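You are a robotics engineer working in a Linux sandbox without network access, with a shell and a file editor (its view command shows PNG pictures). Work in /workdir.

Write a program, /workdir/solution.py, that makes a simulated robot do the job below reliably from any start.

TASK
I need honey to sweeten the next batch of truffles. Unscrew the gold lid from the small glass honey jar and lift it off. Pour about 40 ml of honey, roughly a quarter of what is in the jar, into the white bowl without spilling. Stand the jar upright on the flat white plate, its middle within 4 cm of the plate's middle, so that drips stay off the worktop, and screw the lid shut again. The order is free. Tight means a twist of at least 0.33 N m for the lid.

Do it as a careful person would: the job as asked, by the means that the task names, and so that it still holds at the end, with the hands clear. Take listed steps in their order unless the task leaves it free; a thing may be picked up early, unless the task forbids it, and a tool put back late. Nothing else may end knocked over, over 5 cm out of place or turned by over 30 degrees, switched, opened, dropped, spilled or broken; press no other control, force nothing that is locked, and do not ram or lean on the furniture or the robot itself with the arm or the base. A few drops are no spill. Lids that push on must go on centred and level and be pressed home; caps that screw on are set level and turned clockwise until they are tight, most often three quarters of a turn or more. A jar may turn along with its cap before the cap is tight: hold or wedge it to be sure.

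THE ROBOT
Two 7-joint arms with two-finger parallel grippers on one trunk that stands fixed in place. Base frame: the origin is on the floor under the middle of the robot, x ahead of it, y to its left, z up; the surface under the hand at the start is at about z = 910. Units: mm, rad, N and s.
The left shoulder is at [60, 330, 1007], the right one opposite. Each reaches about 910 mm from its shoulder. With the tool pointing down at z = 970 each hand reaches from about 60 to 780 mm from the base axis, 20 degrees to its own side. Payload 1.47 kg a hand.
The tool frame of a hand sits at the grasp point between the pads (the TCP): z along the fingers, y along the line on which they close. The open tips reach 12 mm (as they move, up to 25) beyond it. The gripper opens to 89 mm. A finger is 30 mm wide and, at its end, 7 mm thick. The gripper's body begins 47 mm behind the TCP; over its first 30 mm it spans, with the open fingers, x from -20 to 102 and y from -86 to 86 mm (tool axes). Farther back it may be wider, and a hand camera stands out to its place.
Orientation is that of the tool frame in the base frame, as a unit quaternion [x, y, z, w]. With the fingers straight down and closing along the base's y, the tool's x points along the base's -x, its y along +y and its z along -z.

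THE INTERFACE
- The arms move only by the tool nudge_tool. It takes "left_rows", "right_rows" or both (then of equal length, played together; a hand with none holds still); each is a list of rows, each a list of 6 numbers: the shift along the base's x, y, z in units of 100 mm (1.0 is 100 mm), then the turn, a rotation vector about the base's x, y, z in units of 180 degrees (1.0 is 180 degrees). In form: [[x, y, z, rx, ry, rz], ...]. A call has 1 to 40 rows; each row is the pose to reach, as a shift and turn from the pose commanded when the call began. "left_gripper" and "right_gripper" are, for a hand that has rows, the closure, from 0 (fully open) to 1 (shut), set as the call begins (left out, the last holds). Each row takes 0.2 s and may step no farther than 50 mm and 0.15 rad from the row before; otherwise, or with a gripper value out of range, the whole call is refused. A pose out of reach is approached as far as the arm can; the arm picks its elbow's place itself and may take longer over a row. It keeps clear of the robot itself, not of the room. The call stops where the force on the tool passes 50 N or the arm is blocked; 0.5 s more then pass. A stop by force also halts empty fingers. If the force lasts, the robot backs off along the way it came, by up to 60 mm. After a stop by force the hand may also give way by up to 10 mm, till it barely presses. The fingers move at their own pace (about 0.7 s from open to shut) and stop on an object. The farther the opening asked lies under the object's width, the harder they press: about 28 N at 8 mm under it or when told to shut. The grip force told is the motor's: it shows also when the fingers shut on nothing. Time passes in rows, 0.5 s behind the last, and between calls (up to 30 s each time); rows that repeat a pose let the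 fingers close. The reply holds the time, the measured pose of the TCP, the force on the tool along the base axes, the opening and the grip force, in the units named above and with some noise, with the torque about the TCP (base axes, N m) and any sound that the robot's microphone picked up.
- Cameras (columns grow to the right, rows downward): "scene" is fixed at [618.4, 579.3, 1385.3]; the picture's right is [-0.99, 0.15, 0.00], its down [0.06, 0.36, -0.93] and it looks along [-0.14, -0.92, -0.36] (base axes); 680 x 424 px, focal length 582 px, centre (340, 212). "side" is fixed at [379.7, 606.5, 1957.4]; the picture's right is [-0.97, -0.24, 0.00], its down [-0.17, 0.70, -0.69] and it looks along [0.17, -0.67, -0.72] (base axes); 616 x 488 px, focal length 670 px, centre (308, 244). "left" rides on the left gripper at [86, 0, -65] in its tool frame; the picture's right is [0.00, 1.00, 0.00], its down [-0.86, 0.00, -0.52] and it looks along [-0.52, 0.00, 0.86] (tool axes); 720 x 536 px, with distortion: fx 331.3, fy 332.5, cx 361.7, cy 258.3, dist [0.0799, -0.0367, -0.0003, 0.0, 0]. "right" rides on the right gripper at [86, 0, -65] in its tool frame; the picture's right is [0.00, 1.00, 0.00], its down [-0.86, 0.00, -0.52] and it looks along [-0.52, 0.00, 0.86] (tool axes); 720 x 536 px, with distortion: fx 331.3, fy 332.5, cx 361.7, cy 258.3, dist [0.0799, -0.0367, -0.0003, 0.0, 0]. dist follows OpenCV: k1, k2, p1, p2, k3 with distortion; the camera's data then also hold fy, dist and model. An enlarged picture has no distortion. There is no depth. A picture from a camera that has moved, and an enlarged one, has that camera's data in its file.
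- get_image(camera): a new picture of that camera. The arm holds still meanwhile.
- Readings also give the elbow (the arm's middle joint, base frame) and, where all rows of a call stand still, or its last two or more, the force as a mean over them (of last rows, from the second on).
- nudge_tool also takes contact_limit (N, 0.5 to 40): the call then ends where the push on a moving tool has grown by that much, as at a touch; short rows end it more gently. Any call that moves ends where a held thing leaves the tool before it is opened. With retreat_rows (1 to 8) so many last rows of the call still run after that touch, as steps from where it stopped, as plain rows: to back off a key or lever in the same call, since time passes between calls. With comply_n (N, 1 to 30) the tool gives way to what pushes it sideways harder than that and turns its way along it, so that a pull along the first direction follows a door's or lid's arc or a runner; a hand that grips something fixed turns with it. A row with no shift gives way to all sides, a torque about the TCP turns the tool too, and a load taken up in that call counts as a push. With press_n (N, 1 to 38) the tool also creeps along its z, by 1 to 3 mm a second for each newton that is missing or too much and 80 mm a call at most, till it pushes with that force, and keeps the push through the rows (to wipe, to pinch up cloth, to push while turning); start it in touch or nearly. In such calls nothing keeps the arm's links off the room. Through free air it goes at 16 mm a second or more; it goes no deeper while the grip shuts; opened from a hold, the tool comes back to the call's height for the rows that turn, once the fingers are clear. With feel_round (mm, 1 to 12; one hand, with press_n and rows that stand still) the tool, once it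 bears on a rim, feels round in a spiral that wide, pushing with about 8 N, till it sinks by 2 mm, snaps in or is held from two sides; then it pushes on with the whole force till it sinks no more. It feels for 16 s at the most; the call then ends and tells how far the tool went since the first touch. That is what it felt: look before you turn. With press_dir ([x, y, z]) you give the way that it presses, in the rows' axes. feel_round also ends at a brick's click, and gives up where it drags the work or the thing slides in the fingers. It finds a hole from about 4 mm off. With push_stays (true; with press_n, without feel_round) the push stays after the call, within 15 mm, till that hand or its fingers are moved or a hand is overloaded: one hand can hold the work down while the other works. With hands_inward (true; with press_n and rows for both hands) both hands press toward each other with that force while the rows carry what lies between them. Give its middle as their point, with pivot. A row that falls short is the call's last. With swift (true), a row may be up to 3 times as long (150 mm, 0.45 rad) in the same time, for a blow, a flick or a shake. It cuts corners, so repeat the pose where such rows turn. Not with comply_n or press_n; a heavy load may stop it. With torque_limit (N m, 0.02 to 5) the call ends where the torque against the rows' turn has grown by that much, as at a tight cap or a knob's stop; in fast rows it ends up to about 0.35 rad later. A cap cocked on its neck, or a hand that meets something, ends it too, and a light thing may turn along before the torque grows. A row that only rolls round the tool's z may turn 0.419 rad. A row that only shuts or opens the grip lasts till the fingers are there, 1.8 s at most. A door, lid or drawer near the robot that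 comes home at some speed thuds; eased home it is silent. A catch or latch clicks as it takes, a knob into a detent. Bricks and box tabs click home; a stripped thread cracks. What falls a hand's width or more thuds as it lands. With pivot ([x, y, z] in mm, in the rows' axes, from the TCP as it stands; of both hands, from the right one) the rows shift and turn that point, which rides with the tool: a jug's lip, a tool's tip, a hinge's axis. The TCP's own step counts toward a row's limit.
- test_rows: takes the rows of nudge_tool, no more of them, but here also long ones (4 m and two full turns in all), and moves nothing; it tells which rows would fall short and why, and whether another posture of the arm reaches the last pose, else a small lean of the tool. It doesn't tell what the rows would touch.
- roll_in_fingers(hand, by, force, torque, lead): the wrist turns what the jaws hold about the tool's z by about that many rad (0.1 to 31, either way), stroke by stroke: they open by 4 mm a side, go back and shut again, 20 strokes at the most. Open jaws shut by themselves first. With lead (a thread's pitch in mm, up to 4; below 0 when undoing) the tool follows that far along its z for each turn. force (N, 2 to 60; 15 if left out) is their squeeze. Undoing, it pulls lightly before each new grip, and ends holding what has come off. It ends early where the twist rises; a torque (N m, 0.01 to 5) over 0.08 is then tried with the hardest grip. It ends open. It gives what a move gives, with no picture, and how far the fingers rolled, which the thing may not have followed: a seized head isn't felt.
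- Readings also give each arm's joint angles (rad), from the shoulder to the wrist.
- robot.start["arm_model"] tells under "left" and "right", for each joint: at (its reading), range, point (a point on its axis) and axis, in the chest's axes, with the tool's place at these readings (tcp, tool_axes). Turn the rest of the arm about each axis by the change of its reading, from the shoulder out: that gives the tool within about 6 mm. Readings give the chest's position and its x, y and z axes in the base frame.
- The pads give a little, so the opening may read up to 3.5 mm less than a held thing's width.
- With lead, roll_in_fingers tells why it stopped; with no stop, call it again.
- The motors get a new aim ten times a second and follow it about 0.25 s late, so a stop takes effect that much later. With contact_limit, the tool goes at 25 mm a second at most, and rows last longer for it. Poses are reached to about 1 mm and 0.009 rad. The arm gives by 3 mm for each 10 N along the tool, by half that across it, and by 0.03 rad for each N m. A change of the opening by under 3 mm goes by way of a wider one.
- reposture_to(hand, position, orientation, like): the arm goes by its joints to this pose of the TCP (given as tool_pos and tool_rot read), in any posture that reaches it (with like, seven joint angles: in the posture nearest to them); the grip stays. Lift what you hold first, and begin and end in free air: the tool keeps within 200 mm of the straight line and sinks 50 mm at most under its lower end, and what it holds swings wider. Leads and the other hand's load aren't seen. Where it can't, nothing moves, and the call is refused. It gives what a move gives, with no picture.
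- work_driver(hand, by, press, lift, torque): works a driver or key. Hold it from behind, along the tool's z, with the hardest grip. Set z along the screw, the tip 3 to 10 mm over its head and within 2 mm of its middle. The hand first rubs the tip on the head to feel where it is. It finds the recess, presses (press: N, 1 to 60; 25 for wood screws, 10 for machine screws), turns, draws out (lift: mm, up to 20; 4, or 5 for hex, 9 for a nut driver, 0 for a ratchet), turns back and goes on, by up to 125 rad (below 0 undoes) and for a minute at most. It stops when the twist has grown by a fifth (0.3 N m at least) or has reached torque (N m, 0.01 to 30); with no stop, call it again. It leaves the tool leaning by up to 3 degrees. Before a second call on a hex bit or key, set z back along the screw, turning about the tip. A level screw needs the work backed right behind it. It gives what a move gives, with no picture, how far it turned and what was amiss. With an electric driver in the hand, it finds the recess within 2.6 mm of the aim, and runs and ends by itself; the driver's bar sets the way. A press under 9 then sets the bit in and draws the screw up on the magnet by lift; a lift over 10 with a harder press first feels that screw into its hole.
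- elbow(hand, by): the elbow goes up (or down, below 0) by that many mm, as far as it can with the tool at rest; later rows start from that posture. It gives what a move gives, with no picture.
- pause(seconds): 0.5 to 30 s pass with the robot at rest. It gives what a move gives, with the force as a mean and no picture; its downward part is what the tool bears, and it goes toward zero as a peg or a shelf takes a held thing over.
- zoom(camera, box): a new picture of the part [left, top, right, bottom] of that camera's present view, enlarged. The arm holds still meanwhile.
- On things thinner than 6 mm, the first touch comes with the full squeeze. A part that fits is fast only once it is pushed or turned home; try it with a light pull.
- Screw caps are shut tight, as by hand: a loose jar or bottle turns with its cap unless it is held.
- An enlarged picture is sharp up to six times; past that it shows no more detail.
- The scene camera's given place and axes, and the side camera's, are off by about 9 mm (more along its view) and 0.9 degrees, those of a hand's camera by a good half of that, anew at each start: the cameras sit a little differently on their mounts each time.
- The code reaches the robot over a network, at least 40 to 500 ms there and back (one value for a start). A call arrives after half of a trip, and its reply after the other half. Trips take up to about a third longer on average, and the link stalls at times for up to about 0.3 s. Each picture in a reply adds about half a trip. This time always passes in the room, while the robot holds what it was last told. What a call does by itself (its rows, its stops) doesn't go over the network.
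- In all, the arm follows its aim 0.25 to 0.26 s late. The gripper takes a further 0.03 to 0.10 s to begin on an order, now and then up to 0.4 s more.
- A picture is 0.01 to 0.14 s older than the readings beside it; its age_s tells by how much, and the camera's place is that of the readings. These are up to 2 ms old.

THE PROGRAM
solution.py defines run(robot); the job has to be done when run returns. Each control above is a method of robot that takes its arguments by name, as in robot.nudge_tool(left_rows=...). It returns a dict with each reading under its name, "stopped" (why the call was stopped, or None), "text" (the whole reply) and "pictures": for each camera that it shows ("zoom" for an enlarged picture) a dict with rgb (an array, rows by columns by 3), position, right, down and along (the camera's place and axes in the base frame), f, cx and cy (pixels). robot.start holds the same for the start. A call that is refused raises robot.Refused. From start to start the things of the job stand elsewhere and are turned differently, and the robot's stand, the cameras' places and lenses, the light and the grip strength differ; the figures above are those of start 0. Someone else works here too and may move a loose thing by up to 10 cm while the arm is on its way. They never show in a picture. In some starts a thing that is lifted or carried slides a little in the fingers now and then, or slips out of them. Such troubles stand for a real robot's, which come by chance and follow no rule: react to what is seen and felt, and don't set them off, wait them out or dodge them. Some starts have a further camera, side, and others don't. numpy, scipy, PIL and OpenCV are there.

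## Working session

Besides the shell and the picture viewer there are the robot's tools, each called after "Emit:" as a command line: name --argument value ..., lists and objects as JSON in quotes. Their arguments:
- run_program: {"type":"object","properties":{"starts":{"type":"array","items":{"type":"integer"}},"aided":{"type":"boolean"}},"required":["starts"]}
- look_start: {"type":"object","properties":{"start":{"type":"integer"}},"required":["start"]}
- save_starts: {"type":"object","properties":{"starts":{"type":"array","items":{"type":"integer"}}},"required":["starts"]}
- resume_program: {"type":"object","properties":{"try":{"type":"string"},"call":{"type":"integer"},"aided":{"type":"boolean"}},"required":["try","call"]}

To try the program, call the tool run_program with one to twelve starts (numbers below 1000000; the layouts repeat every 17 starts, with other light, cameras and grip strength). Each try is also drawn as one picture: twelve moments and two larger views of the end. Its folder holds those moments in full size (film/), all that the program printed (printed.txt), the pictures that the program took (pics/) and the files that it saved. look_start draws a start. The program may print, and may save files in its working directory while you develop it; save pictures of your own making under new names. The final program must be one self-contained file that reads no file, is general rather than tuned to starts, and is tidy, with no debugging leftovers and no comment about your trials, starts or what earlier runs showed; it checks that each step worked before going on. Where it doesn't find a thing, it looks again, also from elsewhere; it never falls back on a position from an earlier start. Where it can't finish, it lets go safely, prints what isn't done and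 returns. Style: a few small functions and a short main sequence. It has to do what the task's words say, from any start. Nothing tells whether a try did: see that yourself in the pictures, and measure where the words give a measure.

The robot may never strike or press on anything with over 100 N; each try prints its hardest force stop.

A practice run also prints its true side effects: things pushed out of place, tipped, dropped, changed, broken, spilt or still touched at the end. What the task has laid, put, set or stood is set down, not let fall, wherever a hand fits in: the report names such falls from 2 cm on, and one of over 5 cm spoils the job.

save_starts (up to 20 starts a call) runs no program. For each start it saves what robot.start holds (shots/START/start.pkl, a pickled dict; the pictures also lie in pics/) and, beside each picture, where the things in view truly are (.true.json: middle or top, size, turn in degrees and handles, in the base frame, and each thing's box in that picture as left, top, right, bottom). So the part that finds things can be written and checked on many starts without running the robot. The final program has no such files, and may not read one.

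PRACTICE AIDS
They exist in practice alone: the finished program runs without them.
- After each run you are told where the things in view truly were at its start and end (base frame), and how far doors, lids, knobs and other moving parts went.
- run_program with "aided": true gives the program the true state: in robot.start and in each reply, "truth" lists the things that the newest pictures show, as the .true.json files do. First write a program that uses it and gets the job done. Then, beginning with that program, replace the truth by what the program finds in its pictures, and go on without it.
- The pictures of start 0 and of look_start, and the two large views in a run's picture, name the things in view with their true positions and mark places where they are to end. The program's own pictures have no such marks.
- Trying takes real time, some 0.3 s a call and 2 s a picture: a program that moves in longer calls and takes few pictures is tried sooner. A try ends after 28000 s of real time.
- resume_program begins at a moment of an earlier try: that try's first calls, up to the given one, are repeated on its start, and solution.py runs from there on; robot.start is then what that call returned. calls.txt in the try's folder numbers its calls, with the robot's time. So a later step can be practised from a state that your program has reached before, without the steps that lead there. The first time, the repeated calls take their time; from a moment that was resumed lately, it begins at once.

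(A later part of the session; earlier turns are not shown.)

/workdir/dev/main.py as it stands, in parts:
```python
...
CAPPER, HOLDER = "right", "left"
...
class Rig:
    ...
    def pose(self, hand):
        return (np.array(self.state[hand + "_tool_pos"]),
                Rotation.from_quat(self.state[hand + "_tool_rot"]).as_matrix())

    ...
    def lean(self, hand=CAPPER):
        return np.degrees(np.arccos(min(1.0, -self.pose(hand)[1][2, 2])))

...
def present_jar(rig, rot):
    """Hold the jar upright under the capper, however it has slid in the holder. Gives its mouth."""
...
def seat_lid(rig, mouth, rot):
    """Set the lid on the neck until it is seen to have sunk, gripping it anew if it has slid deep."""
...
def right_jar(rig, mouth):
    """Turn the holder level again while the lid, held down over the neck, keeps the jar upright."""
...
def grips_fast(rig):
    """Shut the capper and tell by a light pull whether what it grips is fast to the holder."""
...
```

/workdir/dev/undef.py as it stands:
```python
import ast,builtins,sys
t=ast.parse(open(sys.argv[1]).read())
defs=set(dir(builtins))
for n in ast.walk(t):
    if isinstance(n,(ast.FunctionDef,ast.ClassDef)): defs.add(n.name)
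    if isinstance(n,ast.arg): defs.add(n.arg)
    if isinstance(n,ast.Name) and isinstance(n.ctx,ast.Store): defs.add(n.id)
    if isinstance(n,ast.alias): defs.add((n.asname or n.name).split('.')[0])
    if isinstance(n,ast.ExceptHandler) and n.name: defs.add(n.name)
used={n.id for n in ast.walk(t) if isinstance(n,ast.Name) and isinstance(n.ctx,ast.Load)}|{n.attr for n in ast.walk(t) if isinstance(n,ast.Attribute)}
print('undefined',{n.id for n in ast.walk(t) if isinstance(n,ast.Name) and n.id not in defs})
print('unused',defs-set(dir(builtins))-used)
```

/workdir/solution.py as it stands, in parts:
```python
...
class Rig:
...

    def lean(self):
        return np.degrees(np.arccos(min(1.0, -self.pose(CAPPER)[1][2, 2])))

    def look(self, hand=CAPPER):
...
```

```bash
cd /workdir && sed -n 330,900p dev/main.py
```

```text
            if miss < within:
                return
        if miss > 4:
            raise Failure(f"the {hand} hand does not reach {np.round(pos)}")

    def shift(self, hand, by, **options):
        return self.steer(hand, self.pose(hand)[0] + by, **options)

    def rise(self, height):
        pos, rot = self.pose(CAPPER)
        self.move(CAPPER, np.r_[pos[:2], height], rot, step=15)

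    def grip(self, hand, closure):
        self.do("nudge_tool", **{hand + "_rows": STILL[:1], hand + "_gripper": closure})

    def release(self, hand):
        self.grip(hand, 0)
        self.shift(hand, -75 * self.pose(hand)[1][:, 2])

    def holds(self, hand):
        return self.state[hand + "_grasp_force"] > 8 and 48 < self.state[hand + "_width"] < 75

    def lean(self, hand=CAPPER):
        return np.degrees(np.arccos(min(1.0, -self.pose(hand)[1][2, 2])))

    def look(self, hand=CAPPER):
        picture = self.robot.get_image(camera=hand)["pictures"][hand]
        return make_view(picture, self.pose(hand)[1] @ self.camera_shift[hand])


# Finding things

def views(rig, hint, pose_for=view_pose):
    """Pictures of the place where a thing was last seen, of its surroundings and of all the worktop."""
    for spot in ([] if hint is None else list(hint[:2] + NEARBY)) + SEARCH:
        stopped = rig.steer(CAPPER, *pose_for(spot))
        if stopped:
            raise Failure(f"the search was stopped: {stopped}")
        yield rig.look()


def find(rig, thing, pose_for=view_pose, need=0.5):
    for view in views(rig, rig.seen[thing["name"]], pose_for):
        top = locate(view, thing, need)
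        if top is not None:
            rig.seen[thing["name"]] = top
            return top
    raise Failure(f"the {thing['name']} was not found")


def find_fallen(rig):
    """Search for a jar that lies on its side, and measure it from straight above."""
    for lid, _ in filter(None, map(locate_fallen, views(rig, rig.seen["lid"]))):
        rig.steer(CAPPER, *view_pose(lid, frame(bearing(CAPPER, lid)[0], 15)))
        fallen = locate_fallen(rig.look())
        if fallen:
            return fallen
    raise Failure("the jar was not found")


def find_dropped(rig):
    """Search for a loose lid within reach. The bowl is blanked out, as the honey in it looks much the same."""
    for view in views(rig, rig.seen["lid"]):
        cv2.fillConvexPoly(view["is_gold"], np.int32(project(view, silhouette(view, BOWL, rig.seen["bowl"]))), 0)
        top = locate(view, LOOSE_LID, need=0.35)
        if top is not None and bearing(CAPPER, top)[1] < 800:
            rig.seen["lid"] = top
            return top
    raise Failure("the lid was not found")


def calibrate_camera(rig, top):
    """Learn how the capper's camera sits on its mount from three views of the lid."""
    rot = frame(bearing(CAPPER, top)[0], lean_for(top))
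    rows, seen = [], []
    for roll in (0, -65, 65):
        rig.move(CAPPER, grip_point(top, rot) - 70 * rot[:, 2], rot @ turn(UP, roll), swing=0.3 if roll else 0.14)
        spot = locate(rig.look(), LID)
        if spot is not None and np.linalg.norm(spot - top) < 30:
            rows.append(np.c_[np.eye(3)[:, :2], -rig.pose(CAPPER)[1]])
            seen.append(spot - UP * (TABLE + LID["top"]))
    if len(rows) > 1:
        rows, seen = np.vstack(rows), np.hstack(seen)
        answer = np.linalg.lstsq(rows, seen, rcond=None)[0]
        if np.abs(rows @ answer - seen).max() < 4:
            rig.camera_shift[CAPPER] += answer[2:]
            return
    raise Failure("the views of the lid do not agree")


def lid_top(rig, expected=None):
    """The top of the lid, in the capper's fingers unless it is expected elsewhere."""
    return track(rig.look(), LID, rig.pose(CAPPER)[0] if expected is None else expected)


def jar_mouth(rig):
    """Where the lid comes off the jar in the holder, and how far the jar has swung from upright."""
    pos, rot = rig.pose(HOLDER)
    hinge, view, expected = rot[:, 1], rig.look(HOLDER), pos + UP * (HOLD_DEPTH + LID_TRAVEL)
    righted = {swing: turned(view, pos, turn(hinge, -swing)) for swing in range(-30, 31, 3)}
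    swing = max(righted, key=lambda swing: fit_near(righted[swing], JAR, expected)[1] - abs(swing) / 300)
    over_foot = track(righted[swing], JAR, expected)
    middle, tilt = fit_sides(righted[swing], np.r_[over_foot[:2], pos[2]], hinge)
    mouth = middle + turn(hinge, tilt) @ UP * (over_foot[2] - pos[2])
    return pos + turn(hinge, swing) @ (mouth - pos), swing + tilt


def room(rig, thing, points):
    """How far the points are from the rim of a thing, seen from above."""
    return np.linalg.norm(points - rig.seen[thing["name"]][:2], axis=-1) - thing["profile"][0][0]


def clear_frame(rig, spot, lean):
    """The capper's orientation for work low down; beside a dish, the fingers shut along its rim."""
    azimuth = bearing(CAPPER, spot)[0]
    dish = min((BOWL, PLATE), key=lambda thing: room(rig, thing, spot[:2]))
    if room(rig, dish, spot[:2]) < 80:
        x, y, _ = turn(UP, -azimuth) @ (spot - rig.seen[dish["name"]])
        azimuth += (np.degrees(np.arctan2(y, x)) + 90) % 180 - 90
    return frame(azimuth, lean)


def clear_spot(rig, things):
    """A spot that both hands reach, well in from the edge, where the jar passes and ends over bare worktop."""
    start = rig.pose(CAPPER)[0][:2]
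    spots = np.mgrid[420:561:20, -300:-59:20].reshape(2, -1).T
    spots = spots[np.linalg.norm(spots - SHOULDER[CAPPER], axis=1) < 490]
    ways = start + np.linspace(0, 1, 12)[:, None, None] * (spots - start)
    free = np.min([room(rig, thing, ways) for thing in things], axis=0).clip(max=90)
    score = free.min(0) + free.mean(0) + free[-1] + 0.6 * spots[:, 0] - 0.05 * np.linalg.norm(spots - start, axis=1)
    return np.r_[spots[score.argmax()], WORK_HEIGHT]


def get_ready(rig):
    """Bring both arms into postures from which all later poses follow, and see where things stand."""
    for hand, pos, rot, joints in (
            (HOLDER, HOLDER_WAIT, SIDE, [0.3, -0.1, -0.4, 2.3, 1.6, 1.4, 0.9]),
            (CAPPER, np.array([430.0, -260.0, 1170.0]), frame(10, 25), [0.1, -0.5, 0.1, 2.1, 0.0, 1.2, 0.0])):
        try:
            rig.do("reposture_to", hand=hand, position=pos.tolist(), like=joints,
                   orientation=Rotation.from_matrix(rot).as_quat().tolist())
        except rig.robot.Refused:
            rig.steer(hand, pos)
            raise
    calibrate_camera(rig, find(rig, LID))
    find(rig, BOWL)
    find(rig, PLATE)


# Moving the shut jar

def park_holder(rig):
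    if np.linalg.norm(rig.pose(HOLDER)[0] - HOLDER_WAIT) > 10:
        rig.release(HOLDER)
        rig.move(HOLDER, HOLDER_WAIT, SIDE)


def grip_lid(rig, closure=1):
    rig.grip(CAPPER, closure)
    if not rig.holds(CAPPER):
        raise Failure("the lid was missed")


def stand_up(rig, lid, azimuth):
    """Right a fallen jar: raise its lid in a loose grip, so that it swings up on the edge of its foot."""
    rot = frame((azimuth + 90) % 180 - 90, 0)
    foot, across = turn(UP, azimuth)[:, :2].T
    for height, options in ((100, {}), (10, dict(step=6, contact_limit=8))):
        rig.move(CAPPER, lid - 4 * foot + height * UP, rot, **options)
    rig.grip(CAPPER, 0.362)
    arm = JAR_RADIUS * UP - LID_MIDDLE * foot
    rows = [np.r_[(turn(across, angle) @ arm - arm) / 100, 0, 0, 0].tolist() for angle in range(3, 91, 3)]
    rig.do("nudge_tool", right_rows=rows, contact_limit=15)
    rig.release(CAPPER)


def pick_jar(rig, lean=0):
    """Grip the jar by its lid, with the capper leaning by at least so much."""
    park_holder(rig)
    rig.release(CAPPER)
    try:
        top = find(rig, LID)
    except Failure:
        stand_up(rig, *find_fallen(rig))
        top = find(rig, LID)
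    rot = frame(bearing(CAPPER, top)[0], max(lean, lean_for(top)))
    rig.move(CAPPER, grip_point(top, rot) - 50 * rot[:, 2], rot)
    top = lid_top(rig, top)
    rig.move(CAPPER, grip_point(top, rot), rot, step=6, contact_limit=10)
    check_place(rig.look(), LID, top)
    grip_lid(rig)


def carry(rig, spot):
    """Take the hanging jar over a spot, slowly and no higher than the things on its way ask for."""
    start, rot = rig.pose(CAPPER)
    way = np.linspace(start[:2], spot[:2], 20)
    hurdle = max(thing["top"] * (room(rig, thing, way).min() < JAR_RADIUS + 20) for thing in (BOWL, PLATE))
    goal = carry_pose(spot, TABLE + hurdle + CLEARANCE + LID["top"], rig.lean())
    try:
        rig.move(CAPPER, np.r_[start[:2], goal[0][2]], rot, step=15, contact_limit=8)
        rig.move(CAPPER, *goal, step=15, contact_limit=4)
    finally:
        rig.seen["lid"] = rig.pose(CAPPER)[0]


def touch_down(rig, depth):
    if not rig.shift(CAPPER, -depth * UP, step=max(3, depth / 35), contact_limit=4) or not rig.holds(CAPPER):
        raise Failure("no support was felt under the load")


def put_aside(rig):
    """Set what the capper holds down on a clear spot of the worktop."""
    height = min(rig.pose(CAPPER)[0][2] + 90, WORK_HEIGHT + 55)
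    rig.rise(height)
    rig.move(HOLDER, HOLDER_WAIT, SIDE)
    spot = rig.seen["lid"] = clear_spot(rig, (BOWL, PLATE, LID))
    rot = clear_frame(rig, spot, rig.lean())
    rig.move(CAPPER, grip_point(np.r_[spot[:2], height], rot), rot)
    touch_down(rig, height - TABLE)
    rig.release(CAPPER)


def hand_over(rig):
    park_holder(rig)
    rig.work = clear_spot(rig, (BOWL, PLATE))
    carry(rig, rig.work)
    rot = frame(WORK_AZIMUTH, rig.lean())
    rig.move(CAPPER, grip_point(rig.work, rot), rot, step=15)
    hold = lid_top(rig) - UP * HOLD_DEPTH
    rig.move(HOLDER, hold - 80 * SIDE[:, 2], SIDE, within=2)
    rig.move(HOLDER, hold, SIDE, step=6, contact_limit=8)
    rig.grip(HOLDER, 1)
    if not rig.holds(HOLDER):
        raise Failure("the holding hand missed the jar")


# Opening the jar

def straddle_lid(rig, rot):
    """Open the capper and centre it round the lid on the held jar."""
    rig.grip(CAPPER, 0.12)
    top = lid_top(rig, rig.pose(HOLDER)[0] + UP * HOLD_DEPTH)
    rig.move(CAPPER, grip_point(top, rot), rot, within=1.5)


def unscrew(rig):
    straddle_lid(rig, UPRIGHT)
    reply = rig.do("roll_in_fingers", hand=CAPPER, by=-12, force=28, torque=2, lead=-3)
    if "come off" not in (reply["stopped"] or "") or not rig.holds(CAPPER):
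        raise Failure("the lid did not come off")


def lid_on_neck(rig):
    """Look from above whether the lid, which is no longer in hand, lies on the jar."""
    rig.release(CAPPER)
    mouth = present_jar(rig, UPRIGHT)
    try:
        lid_top(rig, mouth)
    except Failure:
        return False
    return True


def open_jar(rig):
    if rig.come_off is not None and not lid_on_neck(rig):
        return
    if not rig.holds(HOLDER):
        if not rig.holds(CAPPER):
            pick_jar(rig)
        hand_over(rig)
    unscrew(rig)
    # The lid is right over the upright jar now, which calibrates the holder's camera.
    top = lid_top(rig)
    for _ in range(2):
        rig.camera_shift[HOLDER] += (top - jar_mouth(rig)[0]) @ rig.pose(HOLDER)[1]
    rig.come_off = rig.pose(CAPPER)[1]
    if rig.shift(CAPPER, 55 * UP, step=5, contact_limit=10) or not rig.holds(CAPPER):
        raise Failure("the lid could not be lifted off")


# Getting a dropped lid back

def pinch_lid(rig, top, rot, closure=1):
    """Grip a loose lid low down: feel for the surface under it and leave room for the shutting fingers."""
    rig.move(CAPPER, grip_point(top + 45 * UP, rot), rot)
    rig.shift(CAPPER, -80 * UP, step=2.1, contact_limit=3)
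    rig.shift(CAPPER, -10 * rot[2, 2] * UP)
    grip_lid(rig, closure)


def top_is_up(rig, top):
    """Feel with shut fingertips whether the lid's top faces up, rather than its hollow."""
    rig.move(CAPPER, top + 45 * UP, clear_frame(rig, top, lean_for(top)), right_gripper=1)
    touched = rig.steer(CAPPER, np.r_[top[:2], TABLE + 32], step=2, contact_limit=3)
    rig.shift(CAPPER, 30 * UP)
    rig.release(CAPPER)
    return bool(touched)


def turn_over(rig, top):
    """Stand the lid on its edge and roll it on over between the pads, toward the roomier side."""
    ways = turn(UP, bearing(CAPPER, top)[0] + 70), turn(UP, bearing(CAPPER, top)[0] - 70)
    way = max(ways, key=lambda way: min(room(rig, thing, top[:2] + 100 * way[:2, 0]) for thing in (BOWL, PLATE)))
    pinch_lid(rig, top, way @ frame(0, 55), 0.39)
    rig.rise(TABLE + 65)
    rig.move(CAPPER, rig.pose(CAPPER)[0], way @ frame(0, -28))
    touch_down(rig, 40)
    rig.shift(CAPPER, 28 * way[:, 0], step=1.5, press_n=12, press_dir=[0, 0, -1])
    rig.release(CAPPER)


def fetch_lid(rig):
    """Pick up a dropped lid by way of a clear spot, where it lies flat and can be turned over."""
    rig.move(HOLDER, HOLDER_WAIT, SIDE)
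    top = find_dropped(rig)
    pinch_lid(rig, top, clear_frame(rig, top, lean_for(top)))
    put_aside(rig)
    for _ in range(3):
        top = np.r_[find_dropped(rig)[:2], TABLE + LOOSE_LID["top"]]
        if top_is_up(rig, top):
            pinch_lid(rig, top, clear_frame(rig, top, lean_for(top)))
            rig.rise(WORK_HEIGHT)
            return
        turn_over(rig, top)
    raise Failure("the lid could not be turned over")


# Pouring

def weigh(rig):
    """What the holder bears, in ml of honey."""
    return -rig.do("pause", seconds=30)[HOLDER + "_mean force"][2] / NEWTONS_PER_ML


def tip_jar(rig, bowl):
    """Tip the jar step by step while the bowl stays under it, then back until nothing flows."""
    try:
        for tilt in rig.pour_tilt - np.array([10.5, 8.5, 6.5, 4.5, 2.5, 1.2, 0]):
            check_place(rig.look(), BOWL, bowl)
            rig.steer(HOLDER, *pour_pose(bowl, tilt), swing=0.05)
            rig.do("pause", seconds=2.5)
    finally:
        rig.move(HOLDER, *pour_pose(bowl, DRY_TILT), swing=0.1)


def serve(rig, bowl):
    """Take the open jar to the bowl, tip it and bring it back. Gives all that has been poured so far."""
    rig.move(HOLDER, *pour_pose(bowl, 0), step=25, swing=0.1)
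    try:
        for tilt in (30, DRY_TILT):
            rig.move(HOLDER, *pour_pose(bowl, tilt), step=25, swing=0.1)
        rig.full = rig.full or weigh(rig)
        tip_jar(rig, bowl)
        return rig.full - weigh(rig)
    finally:
        for tilt in (30, 0):
            rig.steer(HOLDER, *pour_pose(bowl, tilt), swing=0.1)
        rig.steer(HOLDER, HOLDER_WAIT, SIDE)


def pour(rig):
    if not rig.holds(HOLDER):
        raise Failure("the open jar is not in hand")
    rig.move(HOLDER, HOLDER_WAIT, SIDE)
    bowl = find(rig, BOWL)
    entry = watch_pose(min(bowl[0], CUPBOARD), bowl[1])
    rig.move(CAPPER, *entry)
    try:
        rig.move(CAPPER, *watch_pose(*bowl[:2]))
        poured = serve(rig, bowl)
    finally:
        rig.steer(CAPPER, *entry)
    if poured < AMOUNT - TOLERANCE:
        # Tipping as far again gives about the tolerance; the rest takes more tilt.
        if rig.full > 2 * AMOUNT:
            rig.pour_tilt += min(AMOUNT - TOLERANCE - poured, 10) / ML_PER_DEGREE
        raise Failure(f"only about {poured:.0f} ml came out")
    print(f"Poured about {poured:.0f} ml of honey")


# Closing the jar

def present_jar(rig, rot):
    """Hold the jar upright under the capper, however it has slid in the holder. Gives its mouth."""
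    rig.move(CAPPER, grip_point(rig.work, rot) + 65 * UP, rot)
    rig.move(HOLDER, rig.work - UP * HOLD_DEPTH, SIDE, step=25)
    pos, side = rig.pose(HOLDER)
    mouth, swing = jar_mouth(rig)
    if abs(swing) > 1.5:
        rig.move(HOLDER, pos, turn(side[:, 1], -swing) @ side)
    return rig.pose(HOLDER)[0] + rig.pose(HOLDER)[1] @ side.T @ (mouth - pos)


def seat_lid(rig, mouth, rot):
    """Set the lid on the neck until it is seen to have sunk, gripping it anew if it has slid deep."""
    for height, within in ((20, 4), (9, 0.8)):
        rig.move(CAPPER, rig.pose(CAPPER)[0] + mouth + height * UP - lid_top(rig), rot, within, step=15)
    rig.shift(CAPPER, -25 * UP, step=2, contact_limit=3)
    for _ in range(4):
        top = lid_top(rig)
        if top[2] > rig.pose(CAPPER)[0][2] + 3:
            straddle_lid(rig, rot)
            rig.grip(CAPPER, 1)
        elif top[2] < jar_mouth(rig)[0][2] - 2:
            return
        rig.do("nudge_tool", right_rows=STILL, press_n=4, feel_round=5)
    raise Failure("the lid did not sink onto the neck")


def right_jar(rig, mouth):
    """Turn the holder level again while the lid, held down over the neck, keeps the jar upright."""
    above = rig.pose(CAPPER)[0]
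    rig.move(CAPPER, above, UPRIGHT)
    try:
        seat_lid(rig, mouth, frame(WORK_AZIMUTH - 90, 0))
        rig.do("nudge_tool", right_rows=STILL, press_n=4, push_stays=True)
        rig.steer(HOLDER, rig.pose(HOLDER)[0], SIDE, swing=0.03)
    finally:
        rig.move(CAPPER, above, UPRIGHT)


def grips_fast(rig):
    """Shut the capper and tell by a light pull whether what it grips is fast to the holder."""
    rig.grip(CAPPER, 1)
    pos = rig.pose(CAPPER)[0]
    fast = rig.holds(CAPPER) and rig.shift(CAPPER, 8 * UP, step=1, contact_limit=4)
    rig.steer(CAPPER, pos)
    return bool(fast) and rig.holds(CAPPER)


def tighten(rig):
    """Turn the lid until a fresh grip cannot turn it further. Tells whether it is then shut."""
    turned = 0.0
    for _ in range(4):
        reply = rig.do("roll_in_fingers", hand=CAPPER, by=12, force=28, torque=TIGHT, lead=3)
        turned += reply["fingers rolled"]
        if "twist" in (reply["stopped"] or "") and reply["fingers rolled"] < 1:
            return turned > 3 and grips_fast(rig)
        straddle_lid(rig, UPRIGHT)
    return False


def close_jar(rig):
    if rig.come_off is None:
        return
    if not rig.holds(HOLDER):
        raise Failure("the open jar is not in hand")
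    if not rig.holds(CAPPER):
        if lid_on_neck(rig):
            unscrew(rig)
        else:
            fetch_lid(rig)
    mouth = present_jar(rig, rig.come_off)
    if rig.lean(HOLDER) < 83:  # the holder's body would be in the way of the turning fingers
        right_jar(rig, mouth)
        mouth = present_jar(rig, rig.come_off)
    seat_lid(rig, mouth, rig.come_off)
    if not tighten(rig):
        rig.grip(CAPPER, 0.12)
        raise Failure("the lid did not get tight")
    rig.come_off = None


# Ending

def place_jar(rig):
    if rig.come_off is not None:
        raise Failure("the jar is not shut")
    lean = lean_for(rig.seen["plate"], 100)
    if rig.holds(HOLDER):
        straddle_lid(rig, frame(WORK_AZIMUTH, lean))
        grip_lid(rig)
    elif not rig.holds(CAPPER):
        pick_jar(rig, lean)
    park_holder(rig)
    carry(rig, rig.seen["plate"])
    try:
        check_place(rig.look(), PLATE, rig.seen["plate"])
    except Failure:
        rig.rise(WORK_HEIGHT)
        find(rig, PLATE, lambda spot: peek_pose(spot, rig.lean()), need=0.25)
        raise
    touch_down(rig, CLEARANCE + BOWL["top"])
    rig.release(CAPPER)
    off = np.linalg.norm((find(rig, LID) - find(rig, PLATE, need=0.25))[:2])
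    if off > 30:
        raise Failure(f"the jar stands {off:.0f} mm from the plate's middle")


def let_go(rig):
    """Set a lid and a jar that are still in the hands down on clear spots of the worktop."""
    for _ in range(2):
        if rig.holds(HOLDER) and not rig.holds(CAPPER):
            rig.grip(CAPPER, 0.12)
            rig.move(CAPPER, grip_point(present_jar(rig, UPRIGHT) - LID_TRAVEL * UP, UPRIGHT), UPRIGHT,
                     step=6, contact_limit=8)
        if not rig.holds(HOLDER) or grips_fast(rig):
            park_holder(rig)
        if rig.holds(CAPPER):
            put_aside(rig)
    rig.release(CAPPER)


def attempt(rig, step, task):
    """Try a step several times; each try takes up the job as it finds it. Tells whether it worked."""
    for _ in range(ATTEMPTS):
        try:
            step(rig)
            return True
        except (Failure, rig.robot.Refused) as error:
            reason = error
    print(f"Not done: {task} ({reason})")
    return False


def run(robot):
    rig = Rig(robot)
    if attempt(rig, get_ready, "the whole job"):
        if attempt(rig, open_jar, "open the jar and pour the honey"):
            attempt(rig, pour, "pour the honey")
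        attempt(rig, close_jar, "screw the lid shut")
        attempt(rig, place_jar, "stand the jar on the plate")
        attempt(rig, let_go, "let go")
```

```bash
cd /workdir && cp dev/main.py dev/main_v9_righting.py && python - <<'EOF'
import re
s = open('dev/main.py').read()
a = s.index('def right_jar(rig, mouth):')
b = s.index('def grips_fast(rig):')
s = s[:a] + s[b:]
s = s.replace('''    mouth = present_jar(rig, rig.come_off)
    if rig.lean(HOLDER) < 83:  # the holder's body would be in the way of the turning fingers
        right_jar(rig, mouth)
        mouth = present_jar(rig, rig.come_off)
    seat_lid(rig, mouth, rig.come_off)
''', '''    seat_lid(rig, present_jar(rig, rig.come_off), rig.come_off)
''')
s = s.replace('''    def lean(self, hand=CAPPER):
        return np.degrees(np.arccos(min(1.0, -self.pose(hand)[1][2, 2])))
''', '''    def lean(self):
        return np.degrees(np.arccos(min(1.0, -self.pose(CAPPER)[1][2, 2])))
''')
open('dev/main.py','w').write(s)
EOF
python dev/undef.py dev/main.py; cp dev/main.py solution.py; cp dev/main.py dev/main_v9.py; diff dev/main_v8.py dev/main.py; wc -l solution.py
```

```text
undefined set()
unused {'__init__', 'run', '_'}
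17a18
> STILL = [[0.0] * 6] * 3
94a96,100
> def peek_pose(spot, lean):
>     """A pose short of the spot, from which the capper's camera sees it past the hanging jar."""
>     return carry_pose(spot[:2] - 140 * turn(UP, bearing(CAPPER, spot)[0])[:2, 0], WORK_HEIGHT, lean)
> 
> 
256,257c262,263
< def track(view, thing, expected):
<     """The top of a thing in or near the fingers, which may have slid from the expected place."""
---
> def fit_near(view, thing, expected):
>     """Like fit_round, for a thing that may have slid farther from the expected place."""
262c268,273
<     if match < 0.35 or np.abs(top - expected).max() > 36:
---
>     return top, match * (np.abs(top - expected).max() < 36)
> 
> 
> def track(view, thing, expected):
>     top, match = fit_near(view, thing, expected)
>     if match < 0.35:
266a278,283
> def turned(view, pivot, rot):
>     """The same picture, as if camera and scene had been turned about the pivot."""
>     axes = {key: rot @ view[key] for key in ("right", "down", "along")}
>     return {**view, **axes, "position": pivot + rot @ (view["position"] - pivot)}
> 
> 
326c343
<         self.do("nudge_tool", **{hand + "_rows": [[0.0] * 6], hand + "_gripper": closure})
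---
>         self.do("nudge_tool", **{hand + "_rows": STILL[:1], hand + "_gripper": closure})
409c426
<     """Where the lid comes off the jar in the holder, and the jar's tilt between the fingers."""
---
>     """Where the lid comes off the jar in the holder, and how far the jar has swung from upright."""
411,414c428,434
<     view = rig.look(HOLDER)
<     over_foot = track(view, JAR, pos + UP * (HOLD_DEPTH + LID_TRAVEL))
<     middle, tilt = fit_sides(view, np.r_[over_foot[:2], pos[2]], rot[:, 1])
<     return middle + turn(rot[:, 1], tilt) @ UP * (over_foot[2] - pos[2]), tilt
---
>     hinge, view, expected = rot[:, 1], rig.look(HOLDER), pos + UP * (HOLD_DEPTH + LID_TRAVEL)
>     righted = {swing: turned(view, pos, turn(hinge, -swing)) for swing in range(-30, 31, 3)}
>     swing = max(righted, key=lambda swing: fit_near(righted[swing], JAR, expected)[1] - abs(swing) / 300)
>     over_foot = track(righted[swing], JAR, expected)
>     middle, tilt = fit_sides(righted[swing], np.r_[over_foot[:2], pos[2]], hinge)
>     mouth = middle + turn(hinge, tilt) @ UP * (over_foot[2] - pos[2])
>     return pos + turn(hinge, swing) @ (mouth - pos), swing + tilt
421a442,451
> def clear_frame(rig, spot, lean):
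>     """The capper's orientation for work low down; beside a dish, the fingers shut along its rim."""
>     azimuth = bearing(CAPPER, spot)[0]
>     dish = min((BOWL, PLATE), key=lambda thing: room(rig, thing, spot[:2]))
>     if room(rig, dish, spot[:2]) < 80:
>         x, y, _ = turn(UP, -azimuth) @ (spot - rig.seen[dish["name"]])
>         azimuth += (np.degrees(np.arctan2(y, x)) + 90) % 180 - 90
>     return frame(azimuth, lean)
> 
> 
516,517c546,548
<     rig.seen["lid"] = clear_spot(rig, (BOWL, PLATE, LID))
<     rig.move(CAPPER, *carry_pose(rig.seen["lid"], height, rig.lean()))
---
>     spot = rig.seen["lid"] = clear_spot(rig, (BOWL, PLATE, LID))
>     rot = clear_frame(rig, spot, rig.lean())
>     rig.move(CAPPER, grip_point(np.r_[spot[:2], height], rot), rot)
590,598d620
< def grip_across(rig, top):
<     """The capper's orientation for a loose lid; near the plate, the fingers shut along its rim."""
<     azimuth = bearing(CAPPER, top)[0]
<     if room(rig, PLATE, top[:2]) < 70:
<         x, y, _ = turn(UP, -azimuth) @ (top - rig.seen["plate"])
<         azimuth += np.degrees(np.arctan(y / x))
<     return frame(azimuth, lean_for(top))
< 
< 
601c623
<     rig.move(CAPPER, top + 45 * UP, grip_across(rig, top), right_gripper=1)
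---
>     rig.move(CAPPER, top + 45 * UP, clear_frame(rig, top, lean_for(top)), right_gripper=1)
624c646
<     pinch_lid(rig, top, grip_across(rig, top))
---
>     pinch_lid(rig, top, clear_frame(rig, top, lean_for(top)))
629c651
<             pinch_lid(rig, top, grip_across(rig, top))
---
>             pinch_lid(rig, top, clear_frame(rig, top, lean_for(top)))
694,701c716,721
<     side = SIDE
<     for _ in range(3):
<         rig.move(HOLDER, rig.work - UP * HOLD_DEPTH, side, step=25)
<         mouth, tilt = jar_mouth(rig)
<         if abs(tilt) < 1.5:
<             break
<         side = turn(side[:, 1], -np.clip(tilt, -8, 8)) @ side
<     return mouth
---
>     rig.move(HOLDER, rig.work - UP * HOLD_DEPTH, SIDE, step=25)
>     pos, side = rig.pose(HOLDER)
>     mouth, swing = jar_mouth(rig)
>     if abs(swing) > 1.5:
>         rig.move(HOLDER, pos, turn(side[:, 1], -swing) @ side)
>     return rig.pose(HOLDER)[0] + rig.pose(HOLDER)[1] @ side.T @ (mouth - pos)
704c724
< def seat_lid(rig):
---
> def seat_lid(rig, mouth, rot):
706,707d725
<     rot = rig.come_off
<     mouth = present_jar(rig, rot)
718c736
<         rig.do("nudge_tool", right_rows=[[0.0] * 6] * 3, press_n=4, feel_round=5)
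---
>         rig.do("nudge_tool", right_rows=STILL, press_n=4, feel_round=5)
753c771
<     seat_lid(rig)
---
>     seat_lid(rig, present_jar(rig, rig.come_off), rig.come_off)
777c795
<         find(rig, PLATE, lambda spot: carry_pose(spot, WORK_HEIGHT, rig.lean()), need=0.25)
---
>         find(rig, PLATE, lambda spot: peek_pose(spot, rig.lean()), need=0.25)
837 solution.py
```

Emit:
run_program --starts '[132,133,134,135,136,137,138,139,140]'

```text
start 132: the program ran to its end; ended at 306 s after 112 calls; force stops 0; side effects: none; picture: runs/046_start132/film.png
truly, at the start (base frame, mm): honey jar middle [647.0, -144.0, 958.0], turned 28.0 degrees; cereal bowl middle [486.0, 33.0, 944.0], turned 118.0 degrees; side plate top [536.0, -353.0, 916.0], turned -119.0 degrees
truly, at the end (base frame, mm): honey jar middle [540.0, -350.0, 964.0], turned 11.0 degrees; cereal bowl middle [486.0, 33.0, 944.0], turned 118.0 degrees; side plate top [536.0, -353.0, 916.0], turned -119.0 degrees; lid middle [540.0, -350.0, 1009.0], turned -29.0 degrees; pan support middle [665.0, 302.0, 934.0], turned -90.0 degrees; side plate middle [536.0, -353.0, 920.0], turned -119.0 degrees; wire masher middle [875.0, -378.0, 1328.0], turned -90.0 degrees
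truly, parts that move: spark button slides from 0 (shut) to 3 (open) mm: -0 at the start, -0 to -0 on the way, -0 at the end; front right hob knob turns from 0 (shut) to 160 (open) degrees: 0 at the start, 0 to 0 on the way, 0 at the end; back right hob knob turns from 0 (shut) to 160 (open) degrees: 0 at the start, 0 to 0 on the way, 0 at the end; back left hob knob turns from 0 (shut) to 160 (open) degrees: 0 at the start, 0 to 0 on the way, 0 at the end; food processor dial turns from 0 (shut) to 60 (open) degrees: 0 at the start, 0 to 0 on the way, 0 at the end
Poured about 38 ml of honey

start 133: the program ran to its end; ended at 342 s after 120 calls; force stops 0; side effects: none; picture: runs/046_start133/film.png
truly, at the start (base frame, mm): honey jar middle [443.0, -270.0, 958.0], turned 35.0 degrees; cereal bowl middle [578.0, -52.0, 944.0], turned -15.0 degrees; side plate top [540.0, -458.0, 916.0], turned -90.0 degrees; food processor dial middle [148.0, -529.0, 981.0], turned to 0.0 degrees (shut 0.0, open 60.0); lid middle [443.0, -270.0, 1002.0], turned 35.0 degrees; drive spindle middle [148.0, -694.0, 1077.0], turned to -0.0 degrees (shut 0.0, open 360.0); food processor base middle [148.0, -666.0, 982.0], turned 180.0 degrees; side plate middle [540.0, -458.0, 920.0], turned -90.0 degrees
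truly, at the end (base frame, mm): honey jar middle [543.0, -458.0, 964.0], turned -6.0 degrees; cereal bowl middle [578.0, -52.0, 944.0], turned -15.0 degrees; side plate top [540.0, -458.0, 916.0], turned -90.0 degrees; lid middle [543.0, -458.0, 1009.0], turned 63.0 degrees; pan support middle [715.0, 302.0, 934.0], turned -90.0 degrees; side plate middle [540.0, -458.0, 920.0], turned -90.0 degrees; back right hob knob middle [487.0, 419.0, 927.0], turned to 0.0 degrees (shut 0.0, open 160.0); back left hob knob middle [487.0, 475.0, 927.0], turned to 0.0 degrees (shut 0.0, open 160.0); food processor dial middle [148.0, -529.0, 981.0], turned to 0.0 degrees (shut 0.0, open 60.0); drive spindle middle [148.0, -694.0, 1077.0], turned to -0.0 degrees (shut 0.0, open 360.0); front left hob knob middle [487.0, 531.0, 927.0], turned to 0.0 degrees (shut 0.0, open 160.0)
truly, parts that move: food processor dial turns from 0 (shut) to 60 (open) degrees: 0 at the start, 0 to 0 on the way, 0 at the end; drive spindle turns from 0 (shut) to 360 (open) degrees: -0 at the start, -0 to -0 on the way, -0 at the end; spark button slides from 0 (shut) to 3 (open) mm: -0 at the start, -0 to -0 on the way, -0 at the end; front right hob knob turns from 0 (shut) to 160 (open) degrees: 0 at the start, 0 to 0 on the way, 0 at the end; back right hob knob turns from 0 (shut) to 160 (open) degrees: 0 at the start, 0 to 0 on the way, 0 at the end; oven timer dial turns from 0 (shut) to 270 (open) degrees: 0 at the start, 0 to 0 on the way, 0 at the end; back left hob knob turns from 0 (shut) to 160 (open) degrees: 0 at the start, 0 to 0 on the way, 0 at the end; front left hob knob turns from 0 (shut) to 160 (open) degrees: 0 at the start, 0 to 0 on the way, 0 at the end
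Poured about 40 ml of honey

start 134: the program ran to its end; ended at 305 s after 117 calls; force stops 0; side effects: none; picture: runs/046_start134/film.png
truly, at the start (base frame, mm): honey jar middle [725.0, -85.0, 958.0], turned 54.0 degrees; cereal bowl middle [477.0, -50.0, 944.0], turned 132.0 degrees; side plate top [583.0, -388.0, 916.0], turned 11.0 degrees
truly, at the end (base frame, mm): honey jar middle [583.0, -391.0, 964.0], turned 33.0 degrees; cereal bowl middle [477.0, -50.0, 944.0], turned 132.0 degrees; side plate top [583.0, -388.0, 916.0], turned 11.0 degrees; lid middle [583.0, -391.0, 1009.0], turned 77.0 degrees; small burner cap middle [615.0, 294.0, 938.0], turned -90.0 degrees; spark button middle [485.0, 299.0, 920.0], slid to -0.0 (shut 0.0, open 3.0); front right hob knob middle [487.0, 363.0, 927.0], turned to 0.0 degrees (shut 0.0, open 160.0); pan support middle [715.0, 302.0, 934.0], turned -90.0 degrees; side plate middle [583.0, -388.0, 920.0], turned 11.0 degrees; large burner cap middle [815.0, 294.0, 938.0], turned -90.0 degrees; food processor dial middle [148.0, -529.0, 981.0], turned to 0.0 degrees (shut 0.0, open 60.0)
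truly, parts that move: spark button slides from 0 (shut) to 3 (open) mm: -0 at the start, -0 to -0 on the way, -0 at the end; front right hob knob turns from 0 (shut) to 160 (open) degrees: 0 at the start, 0 to 0 on the way, 0 at the end; back right hob knob turns from 0 (shut) to 160 (open) degrees: 0 at the start, 0 to 0 on the way, 0 at the end; back left hob knob turns from 0 (shut) to 160 (open) degrees: 0 at the start, 0 to 0 on the way, 0 at the end; oven timer dial turns from 0 (shut) to 270 (open) degrees: 0 at the start, 0 to 0 on the way, 0 at the end; front left hob knob turns from 0 (shut) to 160 (open) degrees: 0 at the start, 0 to 0 on the way, 0 at the end; food processor dial turns from 0 (shut) to 60 (open) degrees: 0 at the start, 0 to 0 on the way, 0 at the end
Poured about 38 ml of honey

start 135: the program ran to its end; ended at 302 s after 111 calls; force stops 0; side effects: none; picture: runs/046_start135/film.png
truly, at the start (base frame, mm): honey jar middle [690.0, -237.0, 958.0], turned -60.0 degrees; cereal bowl middle [682.0, -45.0, 944.0], turned 160.0 degrees; side plate top [445.0, -353.0, 916.0], turned 81.0 degrees; spark button middle [435.0, 299.0, 920.0], slid to -0.0 (shut 0.0, open 3.0)
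truly, at the end (base frame, mm): honey jar middle [448.0, -355.0, 964.0], turned -79.0 degrees; cereal bowl middle [682.0, -45.0, 944.0], turned 160.0 degrees; side plate top [445.0, -353.0, 916.0], turned 81.0 degrees; lid middle [448.0, -355.0, 1009.0], turned -20.0 degrees; small burner cap middle [565.0, 294.0, 938.0], turned -90.0 degrees; spark button middle [435.0, 299.0, 920.0], slid to -0.0 (shut 0.0, open 3.0); pan support middle [665.0, 302.0, 934.0], turned -90.0 degrees; front right hob knob middle [437.0, 363.0, 927.0], turned to 0.0 degrees (shut 0.0, open 160.0); side plate middle [445.0, -353.0, 920.0], turned 81.0 degrees; large burner cap middle [765.0, 294.0, 938.0], turned -90.0 degrees; back right hob knob middle [437.0, 419.0, 927.0], turned to 0.0 degrees (shut 0.0, open 160.0); orange middle [730.0, 418.0, 1007.0], turned 30.0 degrees; orange middle [688.0, 477.0, 1004.0], turned -44.0 degrees; back left hob knob middle [437.0, 475.0, 927.0], turned to 0.0 degrees (shut 0.0, open 160.0); green apple middle [741.0, 496.0, 1050.0], turned -65.0 degrees; butternut squash middle [837.0, 449.0, 1067.0], turned -26.0 degrees
truly, parts that move: spark button slides from 0 (shut) to 3 (open) mm: -0 at the start, -0 to -0 on the way, -0 at the end; front right hob knob turns from 0 (shut) to 160 (open) degrees: 0 at the start, 0 to 0 on the way, 0 at the end; back right hob knob turns from 0 (shut) to 160 (open) degrees: 0 at the start, 0 to 0 on the way, 0 at the end; back left hob knob turns from 0 (shut) to 160 (open) degrees: 0 at the start, 0 to 0 on the way, 0 at the end; food processor dial turns from 0 (shut) to 60 (open) degrees: 0 at the start, 0 to 0 on the way, 0 at the end
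Poured about 45 ml of honey

start 136: the program ran to its end; ended at 290 s after 113 calls; force stops 0; side effects: none; picture: runs/046_start136/film.png
truly, at the start (base frame, mm): honey jar middle [549.0, -85.0, 958.0], turned 98.0 degrees; cereal bowl middle [729.0, -58.0, 944.0], turned -101.0 degrees; side plate top [621.0, -382.0, 916.0], turned 32.0 degrees; lid middle [549.0, -85.0, 1002.0], turned 98.0 degrees
truly, at the end (base frame, mm): honey jar middle [622.0, -380.0, 964.0], turned 69.0 degrees; cereal bowl middle [729.0, -58.0, 944.0], turned -101.0 degrees; side plate top [621.0, -382.0, 916.0], turned 32.0 degrees; lid middle [622.0, -380.0, 1009.0], turned 139.0 degrees; side plate middle [621.0, -382.0, 920.0], turned 32.0 degrees; food processor dial middle [148.0, -529.0, 981.0], turned to 0.0 degrees (shut 0.0, open 60.0)
truly, parts that move: spark button slides from 0 (shut) to 3 (open) mm: -0 at the start, -0 to -0 on the way, -0 at the end; front right hob knob turns from 0 (shut) to 160 (open) degrees: 0 at the start, 0 to 0 on the way, 0 at the end; back right hob knob turns from 0 (shut) to 160 (open) degrees: 0 at the start, 0 to 0 on the way, 0 at the end; back left hob knob turns from 0 (shut) to 160 (open) degrees: 0 at the start, 0 to 0 on the way, 0 at the end; oven timer dial turns from 0 (shut) to 270 (open) degrees: 0 at the start, 0 to 0 on the way, 0 at the end; front left hob knob turns from 0 (shut) to 160 (open) degrees: 0 at the start, 0 to 0 on the way, 0 at the end; food processor dial turns from 0 (shut) to 60 (open) degrees: 0 at the start, 0 to 0 on the way, 0 at the end
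Poured about 39 ml of honey

start 137: the program ran to its end; ended at 288 s after 114 calls; force stops 0; side effects: none; picture: runs/046_start137/film.png
truly, at the start (base frame, mm): honey jar middle [466.0, -222.0, 958.0], turned 89.0 degrees; cereal bowl middle [694.0, -143.0, 944.0], turned -170.0 degrees; side plate top [576.0, -410.0, 916.0], turned -165.0 degrees; lid middle [466.0, -222.0, 1002.0], turned 89.0 degrees; food processor dial middle [148.0, -529.0, 981.0], turned to 0.0 degrees (shut 0.0, open 60.0)
truly, at the end (base frame, mm): honey jar middle [575.0, -410.0, 964.0], turned 65.0 degrees; cereal bowl middle [694.0, -143.0, 944.0], turned -170.0 degrees; side plate top [576.0, -410.0, 916.0], turned -165.0 degrees; lid middle [575.0, -410.0, 1009.0], turned 124.0 degrees; small burner cap middle [615.0, 294.0, 938.0], turned -90.0 degrees; spark button middle [485.0, 299.0, 920.0], slid to -0.0 (shut 0.0, open 3.0); front right hob knob middle [487.0, 363.0, 927.0], turned to 0.0 degrees (shut 0.0, open 160.0); pan support middle [715.0, 302.0, 934.0], turned -90.0 degrees; side plate middle [576.0, -410.0, 920.0], turned -165.0 degrees; large burner cap middle [815.0, 294.0, 938.0], turned -90.0 degrees; orange middle [780.0, 418.0, 1007.0], turned 30.0 degrees; orange middle [738.0, 477.0, 1004.0], turned -44.0 degrees; food processor dial middle [148.0, -529.0, 981.0], turned to 0.0 degrees (shut 0.0, open 60.0)
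truly, parts that move: food processor dial turns from 0 (shut) to 60 (open) degrees: 0 at the start, 0 to 0 on the way, 0 at the end; spark button slides from 0 (shut) to 3 (open) mm: -0 at the start, -0 to -0 on the way, -0 at the end; front right hob knob turns from 0 (shut) to 160 (open) degrees: 0 at the start, 0 to 0 on the way, 0 at the end; back right hob knob turns from 0 (shut) to 160 (open) degrees: 0 at the start, 0 to 0 on the way, 0 at the end; oven timer dial turns from 0 (shut) to 270 (open) degrees: 0 at the start, 0 to 0 on the way, 0 at the end
Poured about 43 ml of honey

start 138: the program ran to its end; ended at 308 s after 118 calls; force stops 0; side effects: none; picture: runs/046_start138/film.png
truly, at the start (base frame, mm): honey jar middle [402.0, -87.0, 958.0], turned -39.0 degrees; cereal bowl middle [399.0, 53.0, 944.0], turned 91.0 degrees; side plate top [723.0, -168.0, 916.0], turned -70.0 degrees; lid middle [402.0, -87.0, 1002.0], turned -39.0 degrees; spark button middle [435.0, 299.0, 920.0], slid to -0.0 (shut 0.0, open 3.0); food processor dial middle [98.0, -529.0, 981.0], turned to 0.0 degrees (shut 0.0, open 60.0); front right hob knob middle [437.0, 363.0, 927.0], turned to 0.0 degrees (shut 0.0, open 160.0)
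truly, at the end (base frame, mm): honey jar middle [722.0, -170.0, 964.0], turned -64.0 degrees; cereal bowl middle [399.0, 53.0, 944.0], turned 91.0 degrees; side plate top [723.0, -168.0, 916.0], turned -70.0 degrees; small burner cap middle [565.0, 294.0, 938.0], turned -90.0 degrees; lid middle [722.0, -170.0, 1009.0], turned -8.0 degrees; spark button middle [435.0, 299.0, 920.0], slid to -0.0 (shut 0.0, open 3.0); pan support middle [665.0, 302.0, 934.0], turned -90.0 degrees; front right hob knob middle [437.0, 363.0, 927.0], turned to 0.0 degrees (shut 0.0, open 160.0); side plate middle [723.0, -168.0, 920.0], turned -70.0 degrees; large burner cap middle [765.0, 294.0, 938.0], turned -90.0 degrees; back right hob knob middle [437.0, 419.0, 927.0], turned to 0.0 degrees (shut 0.0, open 160.0); orange middle [730.0, 419.0, 1007.0], turned 30.0 degrees; orange middle [688.0, 477.0, 1004.0], turned -44.0 degrees; back left hob knob middle [437.0, 475.0, 927.0], turned to 0.0 degrees (shut 0.0, open 160.0); wire masher middle [875.0, -378.0, 1328.0], turned -90.0 degrees; green apple middle [741.0, 496.0, 1050.0], turned -65.0 degrees
truly, parts that move: spark button slides from 0 (shut) to 3 (open) mm: -0 at the start, -0 to -0 on the way, -0 at the end; food processor dial turns from 0 (shut) to 60 (open) degrees: 0 at the start, 0 to 0 on the way, 0 at the end; front right hob knob turns from 0 (shut) to 160 (open) degrees: 0 at the start, 0 to 0 on the way, 0 at the end; back right hob knob turns from 0 (shut) to 160 (open) degrees: 0 at the start, 0 to 0 on the way, 0 at the end; back left hob knob turns from 0 (shut) to 160 (open) degrees: 0 at the start, 0 to 0 on the way, 0 at the end; oven timer dial turns from 0 (shut) to 270 (open) degrees: 0 at the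 start, 0 to 0 on the way, 0 at the end
Poured about 41 ml of honey

start 139: the program ran to its end; ended at 313 s after 118 calls; force stops 0; side effects: none; picture: runs/046_start139/film.png
truly, at the start (base frame, mm): honey jar middle [544.0, -209.0, 958.0], turned 44.0 degrees; cereal bowl middle [738.0, 45.0, 944.0], turned -6.0 degrees; side plate top [564.0, -429.0, 916.0], turned 6.0 degrees; lid middle [544.0, -209.0, 1002.0], turned 44.0 degrees; spark button middle [485.0, 299.0, 920.0], slid to -0.0 (shut 0.0, open 3.0); food processor dial middle [148.0, -529.0, 981.0], turned to 0.0 degrees (shut 0.0, open 60.0); small burner cap middle [615.0, 294.0, 938.0], turned -90.0 degrees; front right hob knob middle [487.0, 363.0, 927.0], turned to 0.0 degrees (shut 0.0, open 160.0)
truly, at the end (base frame, mm): honey jar middle [563.0, -430.0, 964.0], turned 2.0 degrees; cereal bowl middle [738.0, 45.0, 944.0], turned -6.0 degrees; side plate top [564.0, -429.0, 916.0], turned 6.0 degrees; lid middle [563.0, -430.0, 1009.0], turned 60.0 degrees; small burner cap middle [615.0, 294.0, 938.0], turned -90.0 degrees; spark button middle [485.0, 299.0, 920.0], slid to -0.0 (shut 0.0, open 3.0); front right hob knob middle [487.0, 363.0, 927.0], turned to 0.0 degrees (shut 0.0, open 160.0); pan support middle [715.0, 302.0, 934.0], turned -90.0 degrees; side plate middle [564.0, -429.0, 920.0], turned 6.0 degrees; large burner cap middle [815.0, 294.0, 938.0], turned -90.0 degrees; orange middle [780.0, 419.0, 1007.0], turned 30.0 degrees; food processor dial middle [148.0, -529.0, 981.0], turned to 0.0 degrees (shut 0.0, open 60.0); orange middle [738.0, 477.0, 1004.0], turned -44.0 degrees; drive spindle middle [148.0, -694.0, 1077.0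], turned to -0.0 degrees (shut 0.0, open 360.0)
truly, parts that move: spark button slides from 0 (shut) to 3 (open) mm: -0 at the start, -0 to -0 on the way, -0 at the end; food processor dial turns from 0 (shut) to 60 (open) degrees: 0 at the start, 0 to 0 on the way, 0 at the end; front right hob knob turns from 0 (shut) to 160 (open) degrees: 0 at the start, 0 to 0 on the way, 0 at the end; back right hob knob turns from 0 (shut) to 160 (open) degrees: 0 at the start, 0 to 0 on the way, 0 at the end; back left hob knob turns from 0 (shut) to 160 (open) degrees: 0 at the start, 0 to 0 on the way, 0 at the end; oven timer dial turns from 0 (shut) to 270 (open) degrees: 0 at the start, 0 to 0 on the way, 0 at the end; drive spindle turns from 0 (shut) to 360 (open) degrees: -0 at the start, -0 to -0 on the way, -0 at the end
Poured about 38 ml of honey

start 140: the program ran to its end; ended at 404 s after 165 calls; force stops 0; side effects: none; picture: runs/046_start140/film.png
truly, at the start (base frame, mm): honey jar middle [660.0, -301.0, 958.0], turned -33.0 degrees; cereal bowl middle [516.0, -8.0, 944.0], turned 164.0 degrees; side plate top [440.0, -487.0, 916.0], turned -90.0 degrees; side plate middle [440.0, -487.0, 920.0], turned -90.0 degrees; drive spindle middle [48.0, -694.0, 1077.0], turned to -0.0 degrees (shut 0.0, open 360.0); lid middle [660.0, -301.0, 1002.0], turned -33.0 degrees; food processor base middle [48.0, -666.0, 982.0], turned 180.0 degrees; spark button middle [385.0, 299.0, 920.0], slid to -0.0 (shut 0.0, open 3.0)
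truly, at the end (base frame, mm): honey jar middle [444.0, -486.0, 964.0], turned -69.0 degrees; cereal bowl middle [516.0, -8.0, 944.0], turned 164.0 degrees; side plate top [440.0, -487.0, 916.0], turned -90.0 degrees; lid middle [444.0, -486.0, 1009.0], turned -154.0 degrees; small burner cap middle [515.0, 294.0, 938.0], turned -90.0 degrees; pan support middle [615.0, 302.0, 934.0], turned -90.0 degrees; large burner cap middle [715.0, 294.0, 938.0], turned -90.0 degrees; orange middle [680.0, 419.0, 1007.0], turned 30.0 degrees; side plate middle [440.0, -487.0, 920.0], turned -90.0 degrees; orange middle [638.0, 477.0, 1004.0], turned -44.0 degrees; butternut squash middle [787.0, 449.0, 1067.0], turned -26.0 degrees; orange middle [747.0, 443.0, 996.0], turned 51.0 degrees; glass fruit bowl middle [710.0, 488.0, 985.0], turned -90.0 degrees; bunch of spotted bananas middle [773.0, -489.0, 1072.0], turned -108.0 degrees; food processor dial middle [48.0, -529.0, 981.0], turned to 0.0 degrees (shut 0.0, open 60.0); drive spindle middle [48.0, -694.0, 1077.0], turned to -0.0 degrees (shut 0.0, open 360.0)
truly, parts that move: drive spindle turns from 0 (shut) to 360 (open) degrees: -0 at the start, -0 to -0 on the way, -0 at the end; spark button slides from 0 (shut) to 3 (open) mm: -0 at the start, -0 to -0 on the way, -0 at the end; front right hob knob turns from 0 (shut) to 160 (open) degrees: 0 at the start, 0 to 0 on the way, 0 at the end; back right hob knob turns from 0 (shut) to 160 (open) degrees: 0 at the start, 0 to 0 on the way, 0 at the end; back left hob knob turns from 0 (shut) to 160 (open) degrees: 0 at the start, 0 to 0 on the way, 0 at the end; food processor dial turns from 0 (shut) to 60 (open) degrees: 0 at the start, 0 to 0 on the way, 0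 at the end
Poured about 41 ml of honey
```

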